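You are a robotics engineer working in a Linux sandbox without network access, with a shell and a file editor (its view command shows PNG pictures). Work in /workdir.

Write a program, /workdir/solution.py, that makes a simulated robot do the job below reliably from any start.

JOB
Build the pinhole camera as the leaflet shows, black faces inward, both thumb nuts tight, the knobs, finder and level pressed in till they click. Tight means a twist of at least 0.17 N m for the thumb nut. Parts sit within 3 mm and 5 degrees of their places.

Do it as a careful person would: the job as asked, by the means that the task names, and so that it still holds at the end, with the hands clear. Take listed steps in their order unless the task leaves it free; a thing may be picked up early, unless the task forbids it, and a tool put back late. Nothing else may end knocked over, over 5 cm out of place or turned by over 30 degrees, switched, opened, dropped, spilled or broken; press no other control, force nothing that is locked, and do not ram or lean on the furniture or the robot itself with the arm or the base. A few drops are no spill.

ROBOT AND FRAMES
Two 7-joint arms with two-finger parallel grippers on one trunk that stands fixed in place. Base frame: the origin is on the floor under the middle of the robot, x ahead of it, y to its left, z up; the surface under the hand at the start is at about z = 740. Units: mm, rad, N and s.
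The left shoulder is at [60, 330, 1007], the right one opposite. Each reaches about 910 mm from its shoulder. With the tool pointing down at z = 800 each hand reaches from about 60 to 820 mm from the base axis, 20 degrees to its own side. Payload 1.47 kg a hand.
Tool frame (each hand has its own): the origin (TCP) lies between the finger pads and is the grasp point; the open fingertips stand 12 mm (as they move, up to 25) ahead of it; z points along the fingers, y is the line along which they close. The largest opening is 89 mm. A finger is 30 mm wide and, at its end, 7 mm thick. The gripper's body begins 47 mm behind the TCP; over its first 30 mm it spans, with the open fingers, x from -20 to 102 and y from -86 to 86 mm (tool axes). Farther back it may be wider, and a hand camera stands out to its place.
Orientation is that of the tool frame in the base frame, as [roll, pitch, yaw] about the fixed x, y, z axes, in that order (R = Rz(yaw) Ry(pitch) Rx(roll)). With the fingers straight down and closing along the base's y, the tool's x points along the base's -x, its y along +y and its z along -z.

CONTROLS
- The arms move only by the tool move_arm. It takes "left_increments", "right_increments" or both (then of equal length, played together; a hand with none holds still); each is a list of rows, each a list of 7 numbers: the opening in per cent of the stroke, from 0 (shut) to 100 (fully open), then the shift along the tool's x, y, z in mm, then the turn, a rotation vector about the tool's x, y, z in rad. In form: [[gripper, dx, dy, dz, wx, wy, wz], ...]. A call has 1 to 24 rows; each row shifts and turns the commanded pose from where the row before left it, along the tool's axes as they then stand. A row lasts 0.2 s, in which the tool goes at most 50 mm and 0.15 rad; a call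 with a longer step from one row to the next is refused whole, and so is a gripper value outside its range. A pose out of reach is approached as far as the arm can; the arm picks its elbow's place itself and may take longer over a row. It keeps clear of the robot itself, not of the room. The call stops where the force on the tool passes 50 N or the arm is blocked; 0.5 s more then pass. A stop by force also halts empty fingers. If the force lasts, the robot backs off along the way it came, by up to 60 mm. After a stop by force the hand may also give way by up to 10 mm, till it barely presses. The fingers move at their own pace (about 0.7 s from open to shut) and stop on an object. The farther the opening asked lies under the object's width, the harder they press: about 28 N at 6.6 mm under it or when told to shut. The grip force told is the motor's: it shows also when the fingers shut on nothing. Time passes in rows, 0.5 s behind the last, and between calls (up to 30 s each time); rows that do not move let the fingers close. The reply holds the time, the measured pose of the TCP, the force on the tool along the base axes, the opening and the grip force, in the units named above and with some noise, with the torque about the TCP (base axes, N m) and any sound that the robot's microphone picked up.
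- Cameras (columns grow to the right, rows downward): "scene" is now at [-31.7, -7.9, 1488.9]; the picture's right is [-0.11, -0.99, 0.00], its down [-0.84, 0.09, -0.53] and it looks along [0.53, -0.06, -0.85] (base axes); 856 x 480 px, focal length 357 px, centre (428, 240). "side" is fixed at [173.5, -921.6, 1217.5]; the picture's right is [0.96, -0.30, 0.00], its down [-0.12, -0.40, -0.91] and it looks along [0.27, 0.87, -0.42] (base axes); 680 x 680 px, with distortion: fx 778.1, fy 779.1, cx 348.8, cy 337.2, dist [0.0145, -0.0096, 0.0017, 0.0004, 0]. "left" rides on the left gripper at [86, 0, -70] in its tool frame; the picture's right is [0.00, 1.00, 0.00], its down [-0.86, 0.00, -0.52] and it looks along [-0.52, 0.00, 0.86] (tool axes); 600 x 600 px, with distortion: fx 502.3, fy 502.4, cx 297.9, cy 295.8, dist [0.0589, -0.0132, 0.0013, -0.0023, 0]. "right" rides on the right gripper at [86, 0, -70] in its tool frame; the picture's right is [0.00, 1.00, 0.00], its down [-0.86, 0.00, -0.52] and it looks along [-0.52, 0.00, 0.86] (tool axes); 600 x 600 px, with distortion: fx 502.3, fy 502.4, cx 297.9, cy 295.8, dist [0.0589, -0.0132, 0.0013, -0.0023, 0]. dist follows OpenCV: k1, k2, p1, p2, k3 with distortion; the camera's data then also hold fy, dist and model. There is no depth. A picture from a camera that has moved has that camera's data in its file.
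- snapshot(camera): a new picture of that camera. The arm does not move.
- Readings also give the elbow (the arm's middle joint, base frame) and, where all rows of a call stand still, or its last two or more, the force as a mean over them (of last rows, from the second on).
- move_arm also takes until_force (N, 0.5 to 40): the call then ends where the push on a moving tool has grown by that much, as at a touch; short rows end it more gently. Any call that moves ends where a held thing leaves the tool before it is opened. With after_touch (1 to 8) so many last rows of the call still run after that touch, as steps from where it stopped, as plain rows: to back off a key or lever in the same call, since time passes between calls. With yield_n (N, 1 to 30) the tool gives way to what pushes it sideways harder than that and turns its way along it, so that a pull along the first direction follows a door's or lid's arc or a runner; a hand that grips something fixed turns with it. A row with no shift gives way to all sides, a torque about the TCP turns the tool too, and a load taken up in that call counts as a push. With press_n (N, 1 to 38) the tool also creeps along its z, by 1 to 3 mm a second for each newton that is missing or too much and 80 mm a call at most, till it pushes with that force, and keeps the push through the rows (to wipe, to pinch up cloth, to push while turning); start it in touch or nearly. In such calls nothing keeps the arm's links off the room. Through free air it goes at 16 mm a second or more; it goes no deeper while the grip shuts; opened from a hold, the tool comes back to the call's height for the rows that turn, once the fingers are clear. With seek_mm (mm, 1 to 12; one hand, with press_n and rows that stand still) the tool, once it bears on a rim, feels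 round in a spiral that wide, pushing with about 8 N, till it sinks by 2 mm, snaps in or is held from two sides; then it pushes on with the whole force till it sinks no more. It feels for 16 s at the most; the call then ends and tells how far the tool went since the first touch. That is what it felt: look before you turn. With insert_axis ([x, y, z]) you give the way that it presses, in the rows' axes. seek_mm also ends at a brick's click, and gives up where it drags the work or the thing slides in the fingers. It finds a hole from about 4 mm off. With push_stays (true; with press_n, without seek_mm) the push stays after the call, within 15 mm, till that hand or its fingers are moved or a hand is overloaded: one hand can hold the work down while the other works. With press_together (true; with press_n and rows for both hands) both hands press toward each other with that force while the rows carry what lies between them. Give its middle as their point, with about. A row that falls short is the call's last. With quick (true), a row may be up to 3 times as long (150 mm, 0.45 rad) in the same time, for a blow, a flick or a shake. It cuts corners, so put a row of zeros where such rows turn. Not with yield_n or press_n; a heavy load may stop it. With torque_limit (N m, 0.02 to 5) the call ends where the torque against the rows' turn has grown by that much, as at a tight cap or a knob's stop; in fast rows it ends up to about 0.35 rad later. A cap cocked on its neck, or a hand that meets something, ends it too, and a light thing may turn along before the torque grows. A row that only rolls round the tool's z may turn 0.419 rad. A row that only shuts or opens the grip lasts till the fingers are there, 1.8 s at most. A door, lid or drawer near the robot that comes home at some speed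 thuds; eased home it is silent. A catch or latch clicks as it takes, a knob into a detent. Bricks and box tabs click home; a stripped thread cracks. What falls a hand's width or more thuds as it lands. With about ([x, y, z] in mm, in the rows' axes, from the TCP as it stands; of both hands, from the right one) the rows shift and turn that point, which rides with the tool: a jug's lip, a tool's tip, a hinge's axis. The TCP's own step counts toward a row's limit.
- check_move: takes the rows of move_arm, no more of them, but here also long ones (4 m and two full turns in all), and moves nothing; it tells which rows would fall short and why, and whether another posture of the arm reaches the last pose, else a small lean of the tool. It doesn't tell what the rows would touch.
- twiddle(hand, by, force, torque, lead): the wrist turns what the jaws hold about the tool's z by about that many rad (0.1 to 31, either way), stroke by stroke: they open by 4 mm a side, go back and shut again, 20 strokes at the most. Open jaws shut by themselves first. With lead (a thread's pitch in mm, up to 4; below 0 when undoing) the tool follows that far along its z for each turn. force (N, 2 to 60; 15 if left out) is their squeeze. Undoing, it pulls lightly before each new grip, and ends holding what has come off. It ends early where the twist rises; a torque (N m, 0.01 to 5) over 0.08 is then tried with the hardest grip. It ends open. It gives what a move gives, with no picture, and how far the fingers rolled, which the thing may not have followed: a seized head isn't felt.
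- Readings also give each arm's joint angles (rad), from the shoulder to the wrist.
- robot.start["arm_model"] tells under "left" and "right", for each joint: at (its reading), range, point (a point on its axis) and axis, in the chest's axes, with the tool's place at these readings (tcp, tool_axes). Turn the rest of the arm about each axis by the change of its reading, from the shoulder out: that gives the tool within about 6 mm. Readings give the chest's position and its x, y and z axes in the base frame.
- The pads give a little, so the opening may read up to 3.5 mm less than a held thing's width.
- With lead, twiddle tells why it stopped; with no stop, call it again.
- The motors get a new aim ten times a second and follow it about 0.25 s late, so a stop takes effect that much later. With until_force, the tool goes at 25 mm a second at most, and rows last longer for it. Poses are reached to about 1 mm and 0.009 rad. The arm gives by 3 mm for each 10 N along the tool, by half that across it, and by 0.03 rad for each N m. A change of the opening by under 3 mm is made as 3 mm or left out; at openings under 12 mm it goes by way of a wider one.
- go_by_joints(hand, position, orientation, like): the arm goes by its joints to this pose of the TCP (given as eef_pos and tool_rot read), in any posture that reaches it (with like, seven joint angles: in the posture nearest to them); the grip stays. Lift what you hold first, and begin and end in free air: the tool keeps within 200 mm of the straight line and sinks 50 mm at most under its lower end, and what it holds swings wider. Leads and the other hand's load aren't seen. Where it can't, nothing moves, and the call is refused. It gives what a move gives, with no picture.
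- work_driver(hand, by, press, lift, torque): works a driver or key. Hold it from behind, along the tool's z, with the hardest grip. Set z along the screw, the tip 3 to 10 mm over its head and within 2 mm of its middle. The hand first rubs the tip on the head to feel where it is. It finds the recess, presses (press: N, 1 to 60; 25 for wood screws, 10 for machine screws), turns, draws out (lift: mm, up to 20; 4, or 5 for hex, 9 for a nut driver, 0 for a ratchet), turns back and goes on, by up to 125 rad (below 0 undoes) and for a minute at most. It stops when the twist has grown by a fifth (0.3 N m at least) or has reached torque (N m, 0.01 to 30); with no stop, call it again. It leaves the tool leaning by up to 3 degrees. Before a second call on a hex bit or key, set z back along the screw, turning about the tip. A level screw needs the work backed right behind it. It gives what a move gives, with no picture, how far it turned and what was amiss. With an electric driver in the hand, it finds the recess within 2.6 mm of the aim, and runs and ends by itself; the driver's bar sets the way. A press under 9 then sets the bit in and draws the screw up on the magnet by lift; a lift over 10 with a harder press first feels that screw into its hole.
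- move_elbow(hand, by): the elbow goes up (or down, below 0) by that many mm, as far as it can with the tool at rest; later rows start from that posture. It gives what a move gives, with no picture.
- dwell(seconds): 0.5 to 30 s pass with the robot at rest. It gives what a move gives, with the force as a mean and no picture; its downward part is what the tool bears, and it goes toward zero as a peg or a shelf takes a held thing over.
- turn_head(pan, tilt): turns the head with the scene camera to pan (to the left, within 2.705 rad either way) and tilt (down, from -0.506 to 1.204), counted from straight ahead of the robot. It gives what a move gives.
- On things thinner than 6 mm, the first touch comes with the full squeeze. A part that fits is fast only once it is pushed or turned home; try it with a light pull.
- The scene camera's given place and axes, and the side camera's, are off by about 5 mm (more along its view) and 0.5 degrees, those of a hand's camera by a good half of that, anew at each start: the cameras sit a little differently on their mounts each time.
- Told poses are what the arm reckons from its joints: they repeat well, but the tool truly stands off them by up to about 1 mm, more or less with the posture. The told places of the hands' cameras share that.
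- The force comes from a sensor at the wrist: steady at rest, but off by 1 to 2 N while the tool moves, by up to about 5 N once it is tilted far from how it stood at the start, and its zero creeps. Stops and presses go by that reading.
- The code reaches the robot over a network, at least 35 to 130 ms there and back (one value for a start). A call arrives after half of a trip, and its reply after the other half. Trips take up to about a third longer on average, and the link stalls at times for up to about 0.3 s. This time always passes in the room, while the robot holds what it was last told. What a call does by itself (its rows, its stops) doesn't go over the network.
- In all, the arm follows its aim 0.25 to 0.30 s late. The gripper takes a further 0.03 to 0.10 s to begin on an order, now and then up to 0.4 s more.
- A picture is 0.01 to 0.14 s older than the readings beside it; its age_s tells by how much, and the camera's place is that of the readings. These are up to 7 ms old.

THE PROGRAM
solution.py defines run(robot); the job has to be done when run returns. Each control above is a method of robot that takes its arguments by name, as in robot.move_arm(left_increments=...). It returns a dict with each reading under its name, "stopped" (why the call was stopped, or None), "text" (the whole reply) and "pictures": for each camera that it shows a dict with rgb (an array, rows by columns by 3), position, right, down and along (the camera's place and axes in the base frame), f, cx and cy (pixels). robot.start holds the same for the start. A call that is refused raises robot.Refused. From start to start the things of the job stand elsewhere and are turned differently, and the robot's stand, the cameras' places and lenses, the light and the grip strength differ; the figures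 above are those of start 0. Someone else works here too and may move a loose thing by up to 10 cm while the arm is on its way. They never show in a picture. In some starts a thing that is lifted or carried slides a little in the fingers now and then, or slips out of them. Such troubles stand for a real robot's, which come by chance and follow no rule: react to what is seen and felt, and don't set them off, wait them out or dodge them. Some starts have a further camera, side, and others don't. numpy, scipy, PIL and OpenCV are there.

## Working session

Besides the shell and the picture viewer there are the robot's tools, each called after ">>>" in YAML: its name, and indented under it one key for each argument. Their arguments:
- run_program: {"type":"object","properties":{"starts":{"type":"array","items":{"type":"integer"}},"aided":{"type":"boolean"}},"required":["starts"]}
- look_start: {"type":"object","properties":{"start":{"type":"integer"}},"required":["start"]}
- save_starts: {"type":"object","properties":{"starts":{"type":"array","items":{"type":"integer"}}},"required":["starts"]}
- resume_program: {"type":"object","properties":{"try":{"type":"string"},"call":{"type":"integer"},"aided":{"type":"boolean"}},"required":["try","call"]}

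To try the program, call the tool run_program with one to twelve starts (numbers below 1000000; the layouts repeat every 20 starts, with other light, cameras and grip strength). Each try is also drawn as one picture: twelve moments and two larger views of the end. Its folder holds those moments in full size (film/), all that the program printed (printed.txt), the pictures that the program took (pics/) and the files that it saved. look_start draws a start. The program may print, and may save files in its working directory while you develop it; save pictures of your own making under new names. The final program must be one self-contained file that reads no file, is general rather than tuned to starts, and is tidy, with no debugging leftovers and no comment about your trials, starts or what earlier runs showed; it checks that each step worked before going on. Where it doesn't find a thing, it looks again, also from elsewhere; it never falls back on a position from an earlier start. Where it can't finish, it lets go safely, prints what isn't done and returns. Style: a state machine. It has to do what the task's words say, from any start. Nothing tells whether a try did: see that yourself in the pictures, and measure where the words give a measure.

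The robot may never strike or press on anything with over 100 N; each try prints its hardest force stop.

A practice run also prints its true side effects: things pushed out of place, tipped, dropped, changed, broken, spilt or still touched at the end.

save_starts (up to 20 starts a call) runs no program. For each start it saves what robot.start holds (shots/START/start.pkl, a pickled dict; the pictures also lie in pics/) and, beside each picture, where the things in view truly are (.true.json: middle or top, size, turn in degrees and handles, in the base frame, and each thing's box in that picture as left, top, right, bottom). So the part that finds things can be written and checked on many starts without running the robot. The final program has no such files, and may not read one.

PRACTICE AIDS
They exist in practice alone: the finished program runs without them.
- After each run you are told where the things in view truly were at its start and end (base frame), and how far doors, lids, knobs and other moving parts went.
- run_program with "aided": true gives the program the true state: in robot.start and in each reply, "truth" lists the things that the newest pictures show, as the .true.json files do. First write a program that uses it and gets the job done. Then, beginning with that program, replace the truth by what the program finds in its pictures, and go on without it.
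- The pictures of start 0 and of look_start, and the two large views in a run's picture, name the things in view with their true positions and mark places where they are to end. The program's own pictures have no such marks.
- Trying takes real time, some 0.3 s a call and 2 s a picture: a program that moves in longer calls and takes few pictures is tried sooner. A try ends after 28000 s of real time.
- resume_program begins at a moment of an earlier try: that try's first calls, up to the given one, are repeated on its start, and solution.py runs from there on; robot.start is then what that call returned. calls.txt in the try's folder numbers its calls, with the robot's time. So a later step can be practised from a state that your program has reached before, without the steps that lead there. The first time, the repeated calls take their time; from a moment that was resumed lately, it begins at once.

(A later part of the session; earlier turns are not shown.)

View /workdir/v/a.png

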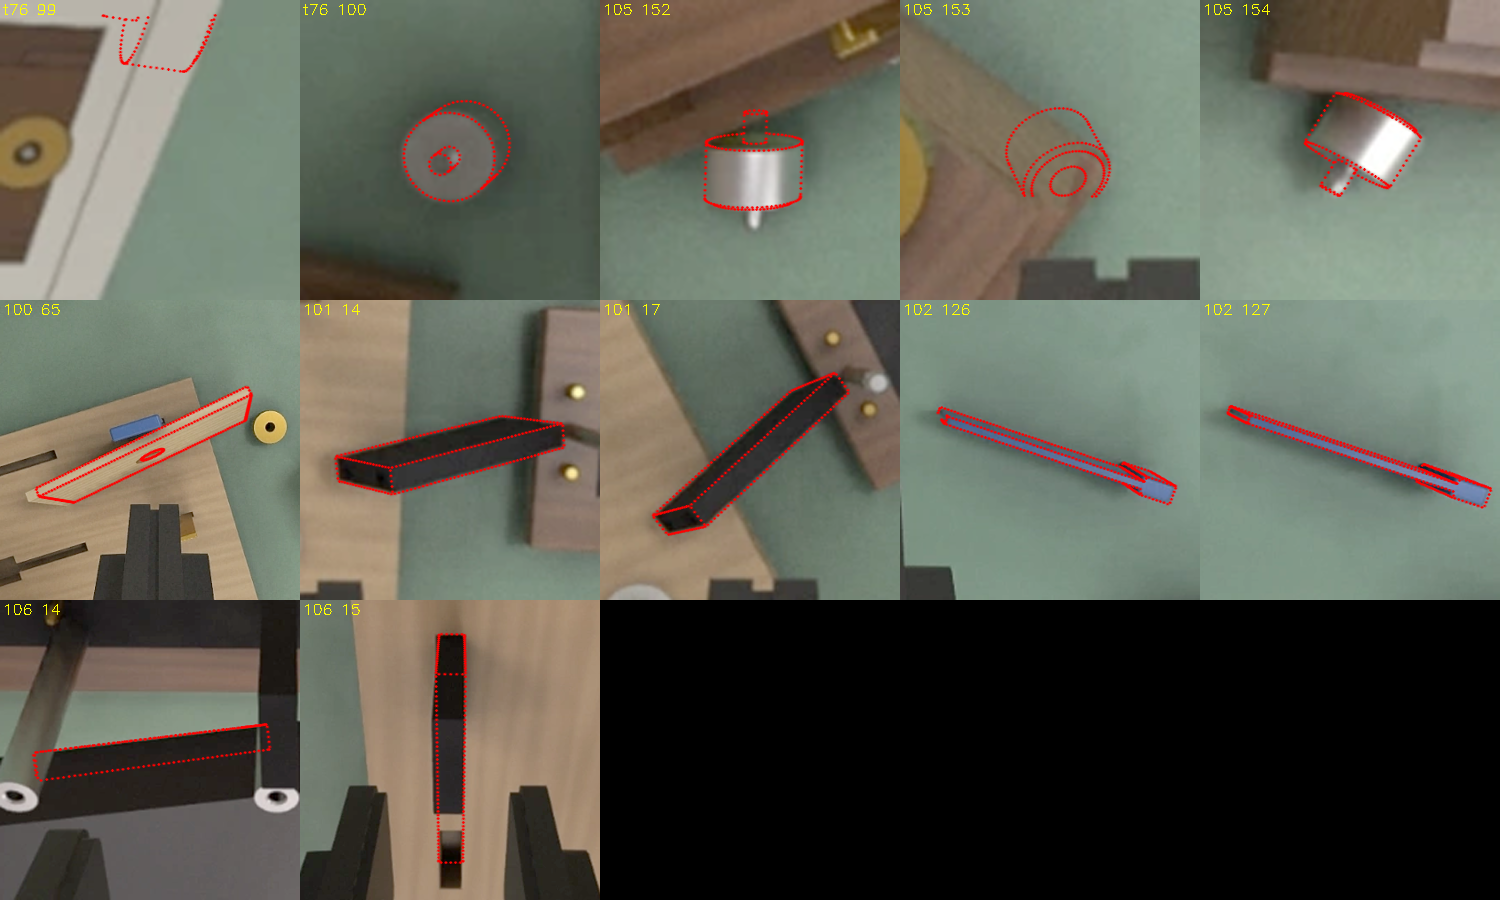

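```bash
cd /workdir/dev; wc -l p*.py; cat p08_bench.py
```

```text
    23 p00_head.py
    65 p01_geom.py
   222 p02_shape.py
   223 p03_parts.py
   227 p04_view.py
   330 p05_find.py
   249 p06_arm.py
    68 p07_route.py
   269 p08_bench.py
   316 p09_plan.py
   330 p10_cell.py
   583 p11_job.py
    17 pv.py
  2922 total
# ---------------------------------------------------------------- what is on the table

LARGE = ("front panel", "end block", "film roll")
SMALL = ("finder", "level", "thumb nut", "knob")
THIN = ("pinhole plate", "shutter")
PLAIN = ("baffle", "pinhole plate")
FOUND, SURE, CLEAR = 0.65, 0.9, 1.15


def level(T):
    """A pose set flat on the table."""
    return pose((T[0, 3], T[1, 3], TABLE), rot((0, 0, yaw_of(T))))


def nearer_way(T, model):
    """A pose, or the same turned end for end, whichever is more like another."""
    return min((T, T @ turn(z=math.pi)), key=lambda way: apart(way, model)[1])


def loaded(holder):
    """A holder together with the parts that are always in it."""
    parts = [(KINDS[name].shape, slot) for name, slot in SLOTS[holder.name] if name not in LARGE]
    return Kind(holder.name, joined([(holder.shape, np.eye(4))] + parts), "pine")


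@functools.lru_cache(maxsize=8)
def assembled(steps, with_base=True):
    """The parts of some steps on their seats, as one shape in the base's frame."""
    parts = [(KINDS[STEPS[step][0]].shape, STEPS[step][1]) for step in steps]
    return joined([(KINDS["base"].shape, np.eye(4))] * with_base + parts)


def spun_like(kind, T, model):
    """A round part's pose T, spun about its axis to be most like another."""
    if kind.spin:
        return T
    x = T[:3, :3].T @ model[:3, 0]
    return T @ turn(z=math.atan2(x[1], x[0]))


class Thing:
    """A thing at its pose. It is slotted if it stands in a holder, and sure if a close look has shown it well."""

    def __init__(self, kind, T):
        self.kind, self.T, self.slotted, self.sure = kind, T, False, False

    @property
    def solid(self):
        return self.kind.shape, self.T

    @property
    def middle(self):
        return apply(self.T, self.kind.shape.middle)


class Bench:
    """The table, the loose things on it and the camera as far as it is built."""

    def __init__(self):
        self.table, self.things, self.clutter, self.built = None, [], [], []
        self.mistakes = []

    @property
    def base(self):
        return self.named("base")[0]

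    def build(self, step):
        """Notes that a step is done: from now on its part belongs to the base."""
        self.built.append(step)
        self.base.kind = Kind("base", assembled(tuple(self.built)), "walnut black pine")

    def named(self, *names):
        return [thing for thing in self.things if thing.kind.name in names]

    def holder_of(self, thing):
        return min(self.named(*SLOTS), key=lambda holder: norm(holder.middle - thing.middle))

    def neighbours(self, thing):
        """The loose parts next to a thing."""
        return [other for other in self.things if other is not thing and other.kind.jaws and not other.slotted
                and other.kind.shape.distance(apply(inv(other.T), thing.middle)[None])[0] < 75]

    def solids(self, *without):
        return [thing.solid for thing in self.things if thing not in without] + self.clutter

    def floor(self, places, without=()):
        """The height of the table, a holder or the camera's top at places (x, y)."""
        z = np.full(np.shape(places)[:-1], TABLE)
        tops = [(holder.T, holder.kind.shape.boxes[0, 1]) for holder in self.named(*SLOTS) if holder not in without]
        if self.named("base") and self.base not in without:
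            closed = any(STEPS[step][0] == "top plate" for step in self.built)
            tops.append((self.base.T, (90, 28, LID) if closed else (90, 40, DECK)))
        for T, top in tops:
            z = z + top[2] * (np.abs((places - T[:2, 3]) @ T[:2, :2]) < top[:2]).all(-1)
        return z

    def read(self, view, *without):
        return Reading(view, self.table, self.solids(*without))

    def finds(self, kind, readings, places, keep=3, without=(), fallen=False):
        """What is found of a kind at places, the best first. A thing that has fallen may lean any way."""
        found, floor, others = [], functools.partial(self.floor, without=without), self.solids(*without)
        for place in places:
            near = [r for r in readings if r.view.within(r.view.project(place), -kind.shape.radius)]
            if near:
                starts = search(kind, near, place, floor, keep)
                if kind.name in SMALL and len(readings) == 1 and not without:
                    starts += search_edges(kind, near[0].view, place, floor(place[:2]),
                                           near_to(others, kind.shape, pose(place)))
                found.append(best_of([Find(kind, T, near, others, odd=odd) for T, odd in starts]))
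                if fallen and found[-1].merit < 1.4 and kind.name not in SMALL:
                    find = leaning_find(kind, search_freely(kind.shape, near, place, 6), near, others)
                    if find:
                        find.merit -= 0.2
                        found.append(find)
        distinct = []
        for find in sorted(found, key=lambda find: -find.merit):
            room = np.sort(kind.shape.hi - kind.shape.lo)[1] * 0.7
            if find.merit > FOUND and all(norm(find.middle - other.middle) > room for other in distinct):
                distinct.append(find)
        return distinct

    def add(self, kind, T, readings):
        """Adds a thing. One that stands in line with one of its slots is taken to be in it."""
        thing = Thing(kind, T)
        for holder in self.named(*SLOTS):
            for name, slot in SLOTS[holder.kind.name]:
                off = inv(holder.T @ slot) @ T
                if (name == kind.name and abs(off[2, 2]) > 0.99 and norm(off[:2, 3]) < 15
                        and (abs(off[0, 0]) > 0.9 or not kind.spin)):
                    thing.T, thing.slotted = holder.T @ slot, True
        self.things.append(thing)
        for reading in readings:
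            reading.cover(*thing.solid, grow=1.0)
        return thing

    def forget(self, thing):
        """Drops a thing that may have been a mistake."""
        self.things.remove(thing)
        self.mistakes.append((thing.kind, thing.middle))

    def missing(self, name):
        wanted = sum(part == name for step, (part, _) in enumerate(STEPS) if step not in self.built)
        return (wanted if KINDS[name].jaws else 1) - len(self.named(name))

    def seek(self, name, readings, least=FOUND, fallen=False):
        """Adds the things of a kind that aren't known yet, as far as the readings show them."""
        kind, count = KINDS[name], self.missing(name)
        if count > 0:
            sought = loaded(kind) if name in SLOTS else kind
            places = seeds(kind, readings, count + 3 + len(self.mistakes), self.floor)
            if fallen:
                places += [place for place in seeds(kind, readings, 3, self.floor, list(set(kind.shape.paints)))
                           if all(norm(place - other) > 8 for other in places)]
            finds = self.finds(sought, readings, places, fallen=fallen)
            if kind.jaws:
                finds = [find for find in finds if find.evidence > 0 and margin_in(self.table, find.middle[:2]) > 3]
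            for find in finds:
                find.merit -= 1.5 * max(0.6 - find.in_view(readings), 0)
                find.merit -= 0.35 * sum(kind is other and norm(find.middle - place) < 25
                                         for other, place in self.mistakes)
                find.merit -= 0.7 * any(shape.distance(apply(inv(T), find.middle)[None])[0] < 12
                                        for shape, T in self.clutter)
            for find in sorted(finds, key=lambda find: -find.merit)[:count]:
                if find.merit > least:
                    note("seek", name, find.middle, find.T[2, 2], find.merit, find.purity, find.support)  #D
                    thing = self.add(kind, find.T, readings)
                    if name in SLOTS:
                        self.unpack(thing, readings)

    def seek_leaflet(self, readings):
        """Adds the leaflet, which faces the robot, by its outline in the last reading."""
        kind, view = KINDS["leaflet"], readings[-1].view
        tried = [snapped(kind.shape, pose((x, y, TABLE + 1), rot((yaw - QUARTER) * UP) @ kind.rests[0]), view, 160, count=55)
                 for x, y, _ in seeds(kind, readings, 3, self.floor) for yaw in np.linspace(-0.24, 0.24, 7)]
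        finds = [Find(kind, T, readings) for _, T in sorted(tried, key=lambda item: -item[0])[:4]]
        for find in sorted(finds, key=lambda find: -find.merit)[:1]:
            note("seek leaflet", find.T[:3, 3], yaw_of(find.T), find.merit, find.purity, find.support)  #D
            if find.merit > FOUND:
                self.add(kind, find.T, readings)
                self.add(PROP, level(find.T), readings)

    def refind(self, thing, views, thorough):
        """Finds a known thing again in close views; if thorough, however it lies and is turned.
        A thin plate may lean in its slot: it is then given as the fingers will set it upright."""
        kind, shape, others, view = thing.kind, thing.kind.shape, self.solids(thing), views[0]
        readings, near = [self.read(each, thing) for each in views], near_to(others, shape, thing.T)
        middle = thing.middle + nudge(shape, thing.T, readings[0], 8, 9)
        middle = view.on_level(view.project(middle), thing.middle[2])
        play = {"roll": 0.025, "spin": 0.04} if thing.slotted and kind.name in THIN else {}
        finds = [Find(kind, T, readings, others, **play) for T in (thing.T, snap(shape, thing.T, view, 10, near))]
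        finds.append(Find(kind, pose(middle - thing.middle) @ thing.T, readings, others, odd=True, **play))
        if thorough and not thing.slotted:
            finds += self.finds(kind, readings, [middle], 10, (thing,))
        best = best_of(finds)
        if thorough and kind.name in SMALL:
            centre = apply(best.T, shape.centroid)
            best = best_of([best] + [Find(kind, T, readings, others, odd)
                                     for T, odd in search_edges(kind, view, centre, self.floor(centre[:2]), near)])
        if thorough and best.support < 0.75 and not thing.slotted:
            sight = (view.eye - best.middle) / (view.eye - best.middle)[2]
            starts = [finds[-1].T] + [pose(lift * sight) @ best.T for lift in (0, 9, 18)]
            if kind.name not in SMALL:
                starts += list(search_freely(shape, readings, middle, 8))
            leaning = leaning_find(kind, starts, readings, others) or best
            note("leaning", best.support, leaning.support, apart(best.T, leaning.T))  #D
            best = leaning if leaning.support > best.support + 0.12 and leaning.merit > best.merit else best
        leans = best.leans
        if kind.name in PLAIN:
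            best.T = best.T if best.T[:3, 2] @ thing.T[:3, 2] > 0 else kind.upended(best.T)
        elif thorough and (kind.spin == 1 or abs(best.T[2, 2]) < 0.9 and not kind.ends_alike):
            centre = apply(best.T, shape.centroid)
            axis = best.T[:3, np.abs(best.T[2, :3]).argmax()] if kind.spin == 1 else UP
            about = snap(shape, pose(centre, rot(math.pi * axis)) @ pose(-centre) @ best.T, view, 6, near)
            pair = sorted((best, Find(kind, about, readings, others)), key=lambda find: apart(find.T, thing.T)[1])
            best = told_apart(*pair, readings, near)
        if thorough and kind.name == "thumb nut" and abs(best.T[2, 2]) > 0.9:
            if any(boss_up(best.T, each) for each in views) != (best.T[2, 2] < 0):
                best = Find(kind, kind.upended(best.T), readings, others)
        if play:
            best.T = pose(apply(best.T, 9 * UP) - 9 * UP, rot(yaw_of(best.T) * UP))
        best.clear &= len(views) > 1 or not leans
        self.doubt = best  #D
        sure = best.merit > SURE and best.evidence > 2 or best.support > (0.38 if thing.slotted else 0.7)
        return best if sure else None

    def unpack(self, holder, readings):
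        """Adds the parts in a holder's slots."""
        slots = [(KINDS[name], slot) for name, slot in SLOTS[holder.kind.name]]
        holder.T = max((level(holder.T), level(holder.T) @ turn(z=math.pi)), key=lambda T: sum(
            total_score(kind.shape, [T @ slot], readings)[0, 0] for kind, slot in slots))
        for kind, slot in slots:
            find = Find(kind, holder.T @ slot, readings, [holder.solid])
            if kind.name not in LARGE or find.purity > -0.3 and find.support > 0.45:
                self.add(kind, holder.T @ slot, readings)

    def survey(self, views, head, names):
        """Reads pictures from above, and one from the head, for the leaflet and the kinds named."""
        readings = [Reading(view) for view in views + [head]]
        if self.table is None:
            self.table = table_outline(readings)
        for reading in readings:
            reading.keep_to(self.table)
            for shape, T in self.solids():
                reading.cover(shape, T, grow=1.0)
        if not self.named("leaflet"):
            self.seek_leaflet(readings)
        if names == SMALL:
            self.mark_clutter(readings)
        for name in names:
            known = len(self.things)
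            self.seek(name, readings[:-1])
            for thing in self.things[known:]:
                readings[-1].cover(*thing.solid, grow=10.0)

    def mark_clutter(self, readings):
        """Marks large things that aren't of the kit. The head, which also sees the arms, is asked
        only about places that the hands haven't seen."""
        for reading in readings:
            for place, radius in clutter_in(reading):
                spot = np.array([[*place, TABLE + 5]])
                seen = reading is readings[-1] and any(other.view.sees(spot)[0] for other in readings[:-1])
                if not seen and all(shape.distance(apply(inv(T), spot))[0] > 25 for shape, T in self.solids()):
                    shape = Shape([cyl(2 * min(radius, 60), (0, 100), "print")], step=30)
                    self.clutter.append((shape, shift(*place, TABLE)))
        for reading, solid in itertools.product(readings, self.clutter):
            reading.cover(*solid)
```

```bash
cd /workdir/dev; cat p05_find.py; cat /tmp/f2.py; cat /tmp/f1.py
```

```text
# ---------------------------------------------------------------- finding things by colour

#COLOURS
LEVELS, STRAY, VOID = 64, 0.4, -1


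def hues(linear, mat):
    """Log ratios of red and blue to green, and log brightness, all against the mat's colour."""
    logs = np.log(linear / mat + 0.05)
    return np.stack([logs[..., 0] - logs[..., 1], logs[..., 2] - logs[..., 1], logs[..., 1]], -1)


def mat_colour(rgb):
    pixels = LINEAR[rgb[::4, ::4]].reshape(-1, 3)
    r, g, b = pixels.T
    green = (g > 1.25 * r) & (g > 1.05 * b) & (g > 0.02)
    return np.median(pixels[green], 0) if green.sum() > 200 else np.array([0.10, 0.17, 0.11])


class Reading:
    """A view read by its colours, against a backdrop of the table and the things already known."""

    def __init__(self, view, table=None, solids=()):
        self.view = view
        r, g, b = (view.rgb.astype(np.int32) * LEVELS >> 8).transpose(2, 0, 1)
        cells = (r * LEVELS + g) * LEVELS + b
        present = np.bincount(cells.ravel(), minlength=LEVELS ** 3) > 0
        self.cells = (np.cumsum(present) - 1).astype(np.uint16)[cells]
        colours = (np.column_stack(np.unravel_index(np.flatnonzero(present), (LEVELS,) * 3)) + 0.5) / LEVELS
        features = hues(colours ** 2.2, mat_colour(view.rgb))[:, None]
        self.odds = np.zeros((len(colours), len(PAINT)), np.float32)
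        for name, blobs in COLOURS.items():
            share, middle, spread = np.hsplit(np.array(blobs), (1, 4))
            density = np.exp(-0.5 * (((features - middle) / spread) ** 2).sum(2)) / spread.prod(1)
            self.odds[:, PAINT[name]] = density @ share[:, 0] / STRAY
        rows, columns = np.mgrid[0:view.size[1]:2, 0:view.size[0]:2]
        self.rays = view.rays(np.stack([columns, rows], -1)).astype(np.float32)
        self.depth = (TABLE - view.eye[2]) / np.minimum(self.rays[..., 2], -1e-3)
        self.ground = (view.eye[:2] + self.rays[..., :2] * self.depth[..., None]).astype(np.float32)
        self.paint = np.zeros(self.depth.shape, np.int8)
        for shape, T in view.blinds:
            self.cover(shape, T, VOID)
        if table is not None:
            self.keep_to(table)
        for shape, T in solids:
            self.cover(shape, T)

    def keep_to(self, table):
        self.paint[(self.paint == PAINT["mat"]) & (margin_in(table, self.ground) < 0)] = VOID

    def cover(self, shape, T, paint=None, grow=0.0):
        """Adds a solid to the backdrop."""
        corners = apply(T, list(itertools.product(*zip(shape.lo - grow, shape.hi + grow))))
        pixels = np.clip(self.view.project(corners) / 2, -4, 1e4)
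        (u0, v0), (u1, v1) = np.maximum(pixels.min(0) - 3, 0).astype(int), pixels.max(0).astype(int) + 5
        for top in range(v0, min(v1, len(self.rays)), 40):
            window = np.s_[top:min(top + 40, v1), u0:u1]
            rays = self.rays[window]
            if rays.size:
                far, paints = shape.cast(apply(inv(T), self.view.eye), rays.reshape(-1, 3) @ T[:3, :3], grow)
                far, paints = far.reshape(rays.shape[:2]), paints.reshape(rays.shape[:2])
                nearer = far < self.depth[window]
                self.depth[window][nearer] = far[nearer]
                paints = np.where(paints == PAINT["print"], VOID, paints)
                self.paint[window][nearer] = paints[nearer] if paint is None else paint

    def _gain(self, cells, paint, behind):
        own, other = self.odds[cells, paint], self.odds[cells, behind]
        return (own - other - 0.5) / (own + other + 1)

    def gains(self, paints):
        """At half size, how much better than the backdrop one of paints explains each pixel."""
        gain = np.max([self._gain(self.cells[::2, ::2], paint, self.paint) for paint in paints], 0)
        return np.where(self.paint == VOID, 0, gain).astype(np.float32)

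    def unexplained(self):
        return (self.odds[self.cells[::2, ::2], self.paint] < 0.3) & (self.paint == PAINT["mat"])

    def vote(self, shape, A, B):
        """In pixels, how much better the colours bear out pose B of a shape than A, where the two differ."""
        corners = self.view.project(np.vstack([apply(T, shape.points) for T in (A, B)]))
        (u0, v0), (u1, v1) = np.clip([corners.min(0) - 3, corners.max(0) + 3], 0, self.view.size - 1).astype(int)
        v, u = np.mgrid[v0:v1 + 1, u0:u1 + 1]
        rays, behind, paints = self.view.rays(np.stack([u, v], -1)).reshape(-1, 3), self.paint[v // 2, u // 2], []
        for T in (A, B):
            far, paint = (a.reshape(u.shape) for a in shape.cast(apply(inv(T), self.view.eye), rays @ T[:3, :3]))
            paints.append(np.where(far < self.depth[v // 2, u // 2], paint, behind))
        differ = (paints[0] != paints[1]) & (behind != VOID)
        differ = cv2.morphologyEx(differ.astype(np.uint8), cv2.MORPH_OPEN, np.ones((4, 4), np.uint8)) > 0
        first, second = (self.odds[self.cells[v, u], paint][differ] for paint in paints)
        return float(((second - first) / (first + second + 1)).sum())

    def score(self, shape, poses, thin=1, swell=1.0):
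        """For each pose of a shape: the gain summed over its picture, and that picture's area.
        Steel counts only where it faces up: elsewhere it mirrors what lies around it."""
        view = self.view
        P, N, paints = (column[::thin] for column in shape.skin)
        P = shape.middle + swell * (P - shape.middle)
        local = inv(view.T) @ poses
        C = (local[:, :3, :3] @ P.T + local[:, :3, 3:]).astype(np.float32)
        eyes = -(local[:, :3, 3:].transpose(0, 2, 1) @ local[:, :3, :3])[:, 0]
        facing = (eyes @ N.T - (N * P).sum(1)) * thin * swell ** 2
        owner, point = np.nonzero((facing > 0) & (C[:, 2] > 20))
        x, y, z = C[owner, :, point].T
        pixels = np.rint(np.stack(view.bend(x / z, y / z), -1) * view.focal + view.centre).astype(int)
        inside = view.within(pixels, 0)
        u, v = np.clip(pixels, 0, view.size - 1).T
        behind = self.paint[v // 2, u // 2]
        counts = inside & (behind != VOID) & (behind != paints[point]) & (z < self.depth[v // 2, u // 2] + 6)
        counts &= (paints[point] != PAINT["steel"]) | ((poses[:, 2, :3] @ unit(N).T)[owner, point] > 0.5)
        area = counts * facing[owner, point] * view.focal.prod() / z ** 3
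        gain = self._gain(self.cells[v, u], paints[point], behind)
        return np.array([np.bincount(owner, weights, len(poses)) for weights in (gain * area, area)])


def margin_in(outline, points):
    """How far inside a convex outline points lie."""
    sides = unit(np.roll(outline, -1, 0) - outline)
    inward = np.column_stack([-sides[:, 1], sides[:, 0]]).astype(np.float32)
    return (points @ inward.T - (outline * inward).sum(1).astype(np.float32)).min(-1)


def table_outline(readings):
    """The convex outline of the mat that the readings show."""
    points = []
    for reading in readings:
        mat = (reading.odds[reading.cells[::2, ::2], PAINT["mat"]] > 20) & (reading.paint != VOID)
        mat = cv2.morphologyEx(mat.astype(np.uint8), cv2.MORPH_OPEN, np.ones((5, 5), np.uint8))
        points.append(reading.ground[(mat > 0) & (np.abs(reading.ground) < 1500).all(2)])
    hull = cv2.convexHull(np.vstack(points))
    return cv2.approxPolyDP(hull, 6, True)[:, 0].astype(float)


def seeds(kind, readings, count, floor, tints=None):
    """The likeliest places for a kind's middle, by its tints or by those given."""
    found = []
    size = np.sort(kind.shape.hi - kind.shape.lo)
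    height = kind.shape.lowest(kind.rests[0]) + kind.rests[0][2] @ kind.shape.middle
    for reading in readings:
        scale = reading.view.focal[0] / 2 / np.median(reading.depth)
        sigma = max(0.8, 0.2 * math.sqrt(size[1] * size[2]) * scale)
        small = min(1.0, 3 / sigma)
        gain = cv2.resize(np.maximum(reading.gains(tints or kind.tints), -0.15), None, fx=small, fy=small,
                          interpolation=cv2.INTER_AREA)
        gain = cv2.GaussianBlur(gain, (0, 0), sigma * small)
        wide = int(3 * sigma * small) | 1
        rows, columns = np.nonzero((gain >= cv2.dilate(gain, np.ones((wide, wide), np.uint8))) & (gain > 0.04))
        pixels = (np.column_stack([columns, rows]) + 0.5) * 2 / small - 1
        cells = tuple(np.minimum(pixels, reading.view.size - 1).T[::-1].astype(int) // 2)
        behind = reading.view.eye + reading.rays[cells] * reading.depth[cells][:, None]
        under = np.minimum(floor(behind[:, :2]), behind[:, 2] + 8)
        found += zip(gain[rows, columns], reading.view.on_level(pixels, np.maximum(under, TABLE) + height))
    chosen = []
    for _, place in sorted(found, key=lambda item: -item[0]):
        if len(chosen) < count and all(norm(place - other) > 0.7 * size[1] for other in chosen):
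            chosen.append(place)
    return chosen


def total_score(shape, poses, readings, thin=1, swell=1.0):
    return sum(reading.score(shape, np.asarray(poses), thin, swell) for reading in readings)


def nudge(shape, T, reading, span=16.0, count=17):
    """The shift across the line of sight that lays a shape best on its colours."""
    steps = np.linspace(-span, span, count)
    grid = np.array(list(itertools.product(steps, steps))) @ reading.view.T[:3, :2].T
    return grid[reading.score(shape, np.array([pose(d) @ T for d in grid]))[0].argmax()]


def search(kind, readings, place, floor, keep):
    """The poses at rest about a place that explain the colours best, each with its oddness."""
    shape, turns, states, rests = kind.shape, [], [], []
    for number, rest in enumerate(kind.rests):
        on_end = abs(rest[2, 2]) > 0.99
        count = 1 if kind.spin == 0 and on_end else 16
        turns.append(pose((0, 0, shape.lowest(rest) + rest[2] @ shape.middle), rest) @ pose(-shape.middle))
        for k in range(count // 2 if kind.spin == 2 and on_end else count):
            states.append((place[0], place[1], 2 * math.pi * k / count))
            rests.append(number)
    turns, states, rests = np.array(turns), np.array(states), np.array(rests)

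    def poses(states, turns):
        T = np.tile(np.eye(4), states.shape[:-1] + (1, 1))
        T[..., 0, 0] = T[..., 1, 1] = np.cos(states[..., 2])
        T[..., 1, 0], T[..., 0, 1] = np.sin(states[..., 2]), -np.sin(states[..., 2])
        T[..., :2, 3], T[..., 2, 3] = states[..., :2], floor(states[..., :2])
        return T @ turns

    moves = np.vstack([np.zeros(3), np.eye(3), -np.eye(3)]) * (0.22 * shape.radius, 0.22 * shape.radius, 0.25)
    for sweep in range(14):
        axes = poses(states, np.eye(4))[:, :3, :3]
        trials = states[:, None] + 0.79 ** sweep * moves @ axes.transpose(0, 2, 1)
        gain = total_score(shape, poses(trials, turns[rests, None]).reshape(-1, 4, 4), readings,
                           5 if sweep < 4 else 3 if sweep < 9 else 1)[0].reshape(len(states), -1)
        states, gain = trials[np.arange(len(states)), gain.argmax(1)], gain.max(1)
        firsts, others = [], []
        for k in np.argsort(0.15 * (rests >= kind.usual) * np.abs(gain) - gain):
            kin = [j for j in firsts + others if rests[j] == rests[k]]
            if all(abs(wrap(states[k, 2] - states[j, 2])) > 0.15 for j in kin):
                (firsts if len(kin) < keep // 5 else others).append(k)
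        chosen = (firsts + others)[:max(keep, int(len(states) * 0.75))]
        states, rests = states[chosen], rests[chosen]
    return list(zip(poses(states, turns[rests]), rests >= kind.usual))[:keep]


def search_freely(shape, readings, place, keep):
    """The poses about a place, however they lean, that explain the colours best."""
    random, view = np.random.default_rng(0), readings[0].view
    size = np.array([0.2 * shape.radius] * 3 + [0.4] * 3)
    turns = Rotation.random(240, random).as_matrix()
    heights = TABLE + np.array([shape.lowest(R) + R[2] @ shape.middle for R in turns]) + random.uniform(0, 25, 240)
    middles = view.on_level(view.project(place), heights)
    for sweep in range(22):
        steps = random.normal(size=(len(turns), 5 + sweep, 6)) * size * 0.88 ** sweep
        steps *= random.random(steps.shape) < 0.5
        steps[:, 0] = 0
        T = np.tile(np.eye(4), steps.shape[:2] + (1, 1))
        swings = Rotation.from_rotvec(steps[..., 3:].reshape(-1, 3)).as_matrix().reshape(T[..., :3, :3].shape)
        T[..., :3, :3], T[..., :3, 3] = turns[:, None] @ swings, middles[:, None] + steps[..., :3]
        poses = (T @ pose(-shape.middle)).reshape(-1, 4, 4)
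        low = (poses[:, 2, :3] @ shape.points[::7].T).min(1) + poses[:, 2, 3] - TABLE
        gain = total_score(shape, poses, readings, 5 if sweep < 6 else 3 if sweep < 15 else 1)[0]
        gain = (gain - 0.1 * np.abs(gain) * np.maximum(np.abs(low - 13) - 14, 0)).reshape(len(T), -1)
        order = np.argsort(-gain.max(1))[:max(keep, int(0.8 * len(T)))]
        T = T[order, gain.argmax(1)[order]]
        turns, middles = T[:, :3, :3], T[:, :3, 3]
    return T @ pose(-shape.middle)


def search_edges(kind, view, place, floor, others):
    """The poses at rest, about the line of sight to a place, that lie best on the edges."""
    shape = kind.shape
    for number, rest in enumerate(kind.rests):
        centre = view.on_level(view.project(place), floor + shape.lowest(rest) + rest[2] @ shape.centroid)
        yaws = np.arange(1 if kind.spin == 0 and abs(rest[2, 2]) > 0.99 else 24) * math.pi / 12
        tried = [snapped(shape, pose(centre, rot(yaw * UP) @ rest) @ pose(-shape.centroid), view, 5, others, count=17)
                 for yaw in yaws]
        for _, T in sorted(tried, key=lambda item: -item[0])[:4]:
            yield T, number >= kind.usual


class Find:
    """A pose for a kind, refined on the edges, with how well the pictures bear it out. It is clear
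    unless the thing would look the same if it were turned round."""

    def __init__(self, kind, T, readings, others=(), odd=False, roll=0.002, pitch=0.002, spin=1.0):
        shape, views = kind.shape, [reading.view for reading in readings]
        loose = max(3.0, 0.05 * shape.radius)
        self.kind, self.odd, self.clear = kind, odd, True
        self.T, self.support, self.evidence = fit(
            shape, T, views, (loose, loose, 0.01 + 20 * pitch, roll, pitch, 2 * spin * loose / shape.radius),
            rot(yaw_of(T) * UP), others=near_to(others, shape, T), reaches=COARSE if loose > 4 else COARSE[1:])
        self.middle = apply(self.T, shape.middle)
        self.gain, self.area = total_score(shape, [self.T], readings)[:, 0]
        gain, area = total_score(shape, [self.T], readings, swell=1.35)[:, 0]
        self.purity = self.gain / max(self.area, 30)
        self.halo = (gain - self.gain) / max(area - self.area, 30)
        self.merit = self.purity + self.support - 0.6 * max(self.halo + 0.4, 0)
        self.leans = pitch > 0.1

    def in_view(self, readings):
        """The share of the thing that lies in at least one of the pictures."""
        points = apply(self.T, self.kind.shape.points[::5])
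        return np.any([reading.view.sees(points) for reading in readings], 0).mean()


def leaning_find(kind, starts, readings, others):
    """The best find from some starts if a thing may lean any way, or None if that lies in the table."""
    finds = [Find(kind, T, readings, others, True, roll=0.2, pitch=0.2) for T in starts]
    finds = [find for find in finds if find.T[2, 3] - kind.shape.lowest(find.T[:3, :3]) > TABLE - 2.5]
    return best_of(finds) if finds else None


def near_to(solids, shape, T, within=90.0):
    middle = apply(T, shape.middle)
    return [(other, U) for other, U in solids
            if other.distance(apply(inv(U), middle)[None])[0] < shape.radius + within]


def best_of(finds):
    """Of several readings of one thing, that which explains most."""
    area, evidence = max(find.area for find in finds) + 1, max(max(find.evidence for find in finds), 5)
    return max(finds, key=lambda find: find.gain / area + find.support + 0.25 * find.evidence / evidence
               - 0.1 * find.odd)


def told_apart(first, second, readings, others):
    """Of two finds that look much alike, that whose own edges and colours, which the other lacks,
    are seen. In a tie it is the first."""
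    if abs(first.merit - second.merit) > 0.25:
        return best_of([first, second])
    reach, width = (3, 1.5) if first.kind.spin else (4, 7.0)
    finds, shares = (first, second), [0.0, 0.0]
    for reading in readings:
        tracks = [Track(reading.view, find.kind.shape, find.T, others, reach) for find in finds]
        for k in (0, 1) if all(len(track.P) for track in tracks) else ():
            own = np.linalg.norm(tracks[k].pixels[:, None] - tracks[1 - k].pixels, axis=2).min(1) > reach + 2
            shares[k] += (tracks[k].match(finds[k].T, width)[2][own] - 0.3).sum()
    votes = sum(reading.vote(first.kind.shape, first.T, second.T) for reading in readings)
    note("told apart", shares, second.support - first.support, votes)  #D
    lead = shares[1] - shares[0] + 100 * (second.support - first.support) + votes / 25
    better = second if lead > 1.5 else first
    better.clear = abs(lead) > 4
    return better


def boss_up(T, view):
    """Whether a thumb nut that lies flat shows the shade of its boss on its upper face."""
    face = [[(r * math.cos(a), r * math.sin(a), 14 if T[2, 2] > 0 else 3.3) for r in np.arange(4, 11, 0.5)]
            for a in np.arange(48) * math.pi / 24]
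    tones = cv2.remap(view.rgb[..., :2].mean(2), view.project(apply(T, face)).astype(np.float32), None, cv2.INTER_LINEAR)
    tones = sum(np.roll(tones, k, 0) for k in range(7)) + 1
    banks = np.minimum(np.maximum.accumulate(tones, 1), np.maximum.accumulate(tones[:, ::-1], 1)[:, ::-1])
    return (tones / banks).min() < 0.8


def clutter_in(reading):
    """Round stand-ins for the large things in a picture that nothing known explains."""
    cell, corner = 4.0, np.array([0.0, -1000.0])
    rows, columns = np.mgrid[0:300, 0:500]
    ground = np.dstack([corner[0] + cell * rows, corner[1] + cell * columns, np.full(rows.shape, TABLE)])
    seen = cv2.remap(reading.unexplained().astype(np.uint8),
                     (reading.view.project(ground) / 2).astype(np.float32), None, cv2.INTER_NEAREST)
    large = cv2.morphologyEx(seen, cv2.MORPH_OPEN, cv2.getStructuringElement(cv2.MORPH_ELLIPSE, (11, 11)))
    for outline in cv2.findContours(large, cv2.RETR_EXTERNAL, cv2.CHAIN_APPROX_SIMPLE)[0]:
        (column, row), radius = cv2.minEnclosingCircle(outline)
        yield corner + cell * np.array([row, column]), cell * radius


import sys; sys.path.insert(0,'/tmp')
from f1 import *
from s8 import chain
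for run,step,ns in (('038_start76',16,(99,100,101)),('038_start105',16,(152,153,154)),('038_start100',9,(65,66)),('038_start101',3,(14,17)),('038_start102',18,(126,127)),('038_start106',3,(14,15)),('036_start65',18,())):
    for n in ns:
        j,b,kind=setup(run,step); v=gv(run,n)[0]; t=time.time(); k=len(b.things)
        b.seek(kind.name,[b.read(v)],0.65,True); print(run,n,'t %.1f'%(time.time()-t),flush=True)
        if len(b.things)>k: tile(v,kind.shape,b.things[-1].T,run[-3:]+' %d'%n)
mont(ims,5,'/workdir/v/a.png')
import sys; sys.path.insert(0,'/tmp')
from s7 import *
from show import *
exec(open('/workdir/dev/lib0.py').read().split("def overlay")[1].split("def bundle")[0].join(["def overlay",""]))
ims=[]
def tile(v,shape,T,text):
    c=apply(T,shape.middle); u=v.project(c).astype(int); r=int(min(300,max(45,1.3*shape.radius*502/norm(c-v.eye)))); x0,y0=np.clip(u-r,0,600-2*r)
    im=overlay(v,[(shape,T)],(x0,y0,x0+2*r,y0+2*r),300/(2*r)); cv2.putText(im,text,(2,14),0,.5,(255,255,0)); ims.append(im)
def setup(run,step):
    j=ck(run,step); b=j.bench; seat=(b.base.T@STEPS[step][1])[:3,3]
    b.things.remove(min(b.named(j.kind.name),key=lambda t:norm(t.middle-seat))); return j,b,j.kind
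CASES=[('038_start101',3,(15,16),(458,192,754)),('038_start101',3,(14,),(458,192,754)),('038_start100',9,(121,122),(542,100,797)),('038_start100',9,(65,),(542,100,790)),('038_start102',18,(126,),(596,185,750))]
if __name__=='__main__':
  for run,step,ns,place in CASES:
    j,b,kind=setup(run,step); vs=[gv(run,n)[0] for n in ns]; rs=[b.read(v) for v in vs]
    t=time.time(); P=search_freely(kind.shape,rs,np.array(place,float),8); t1=time.time()-t
    fs=[Find(kind,T,rs,b.solids(),True,roll=0.2,pitch=0.2) for T in P]; f=best_of(fs)
    print(run,ns,'t %.1f %.1f'%(t1,time.time()-t),f.middle,f.T[2,:3],'merit %.2f pur %.2f sup %.2f'%(f.merit,f.purity,f.support),np.round([x.merit for x in fs],2))
    for v in vs: tile(v,kind.shape,f.T,run[-3:])
  mont(ims,4,'/workdir/v/a.png')
```

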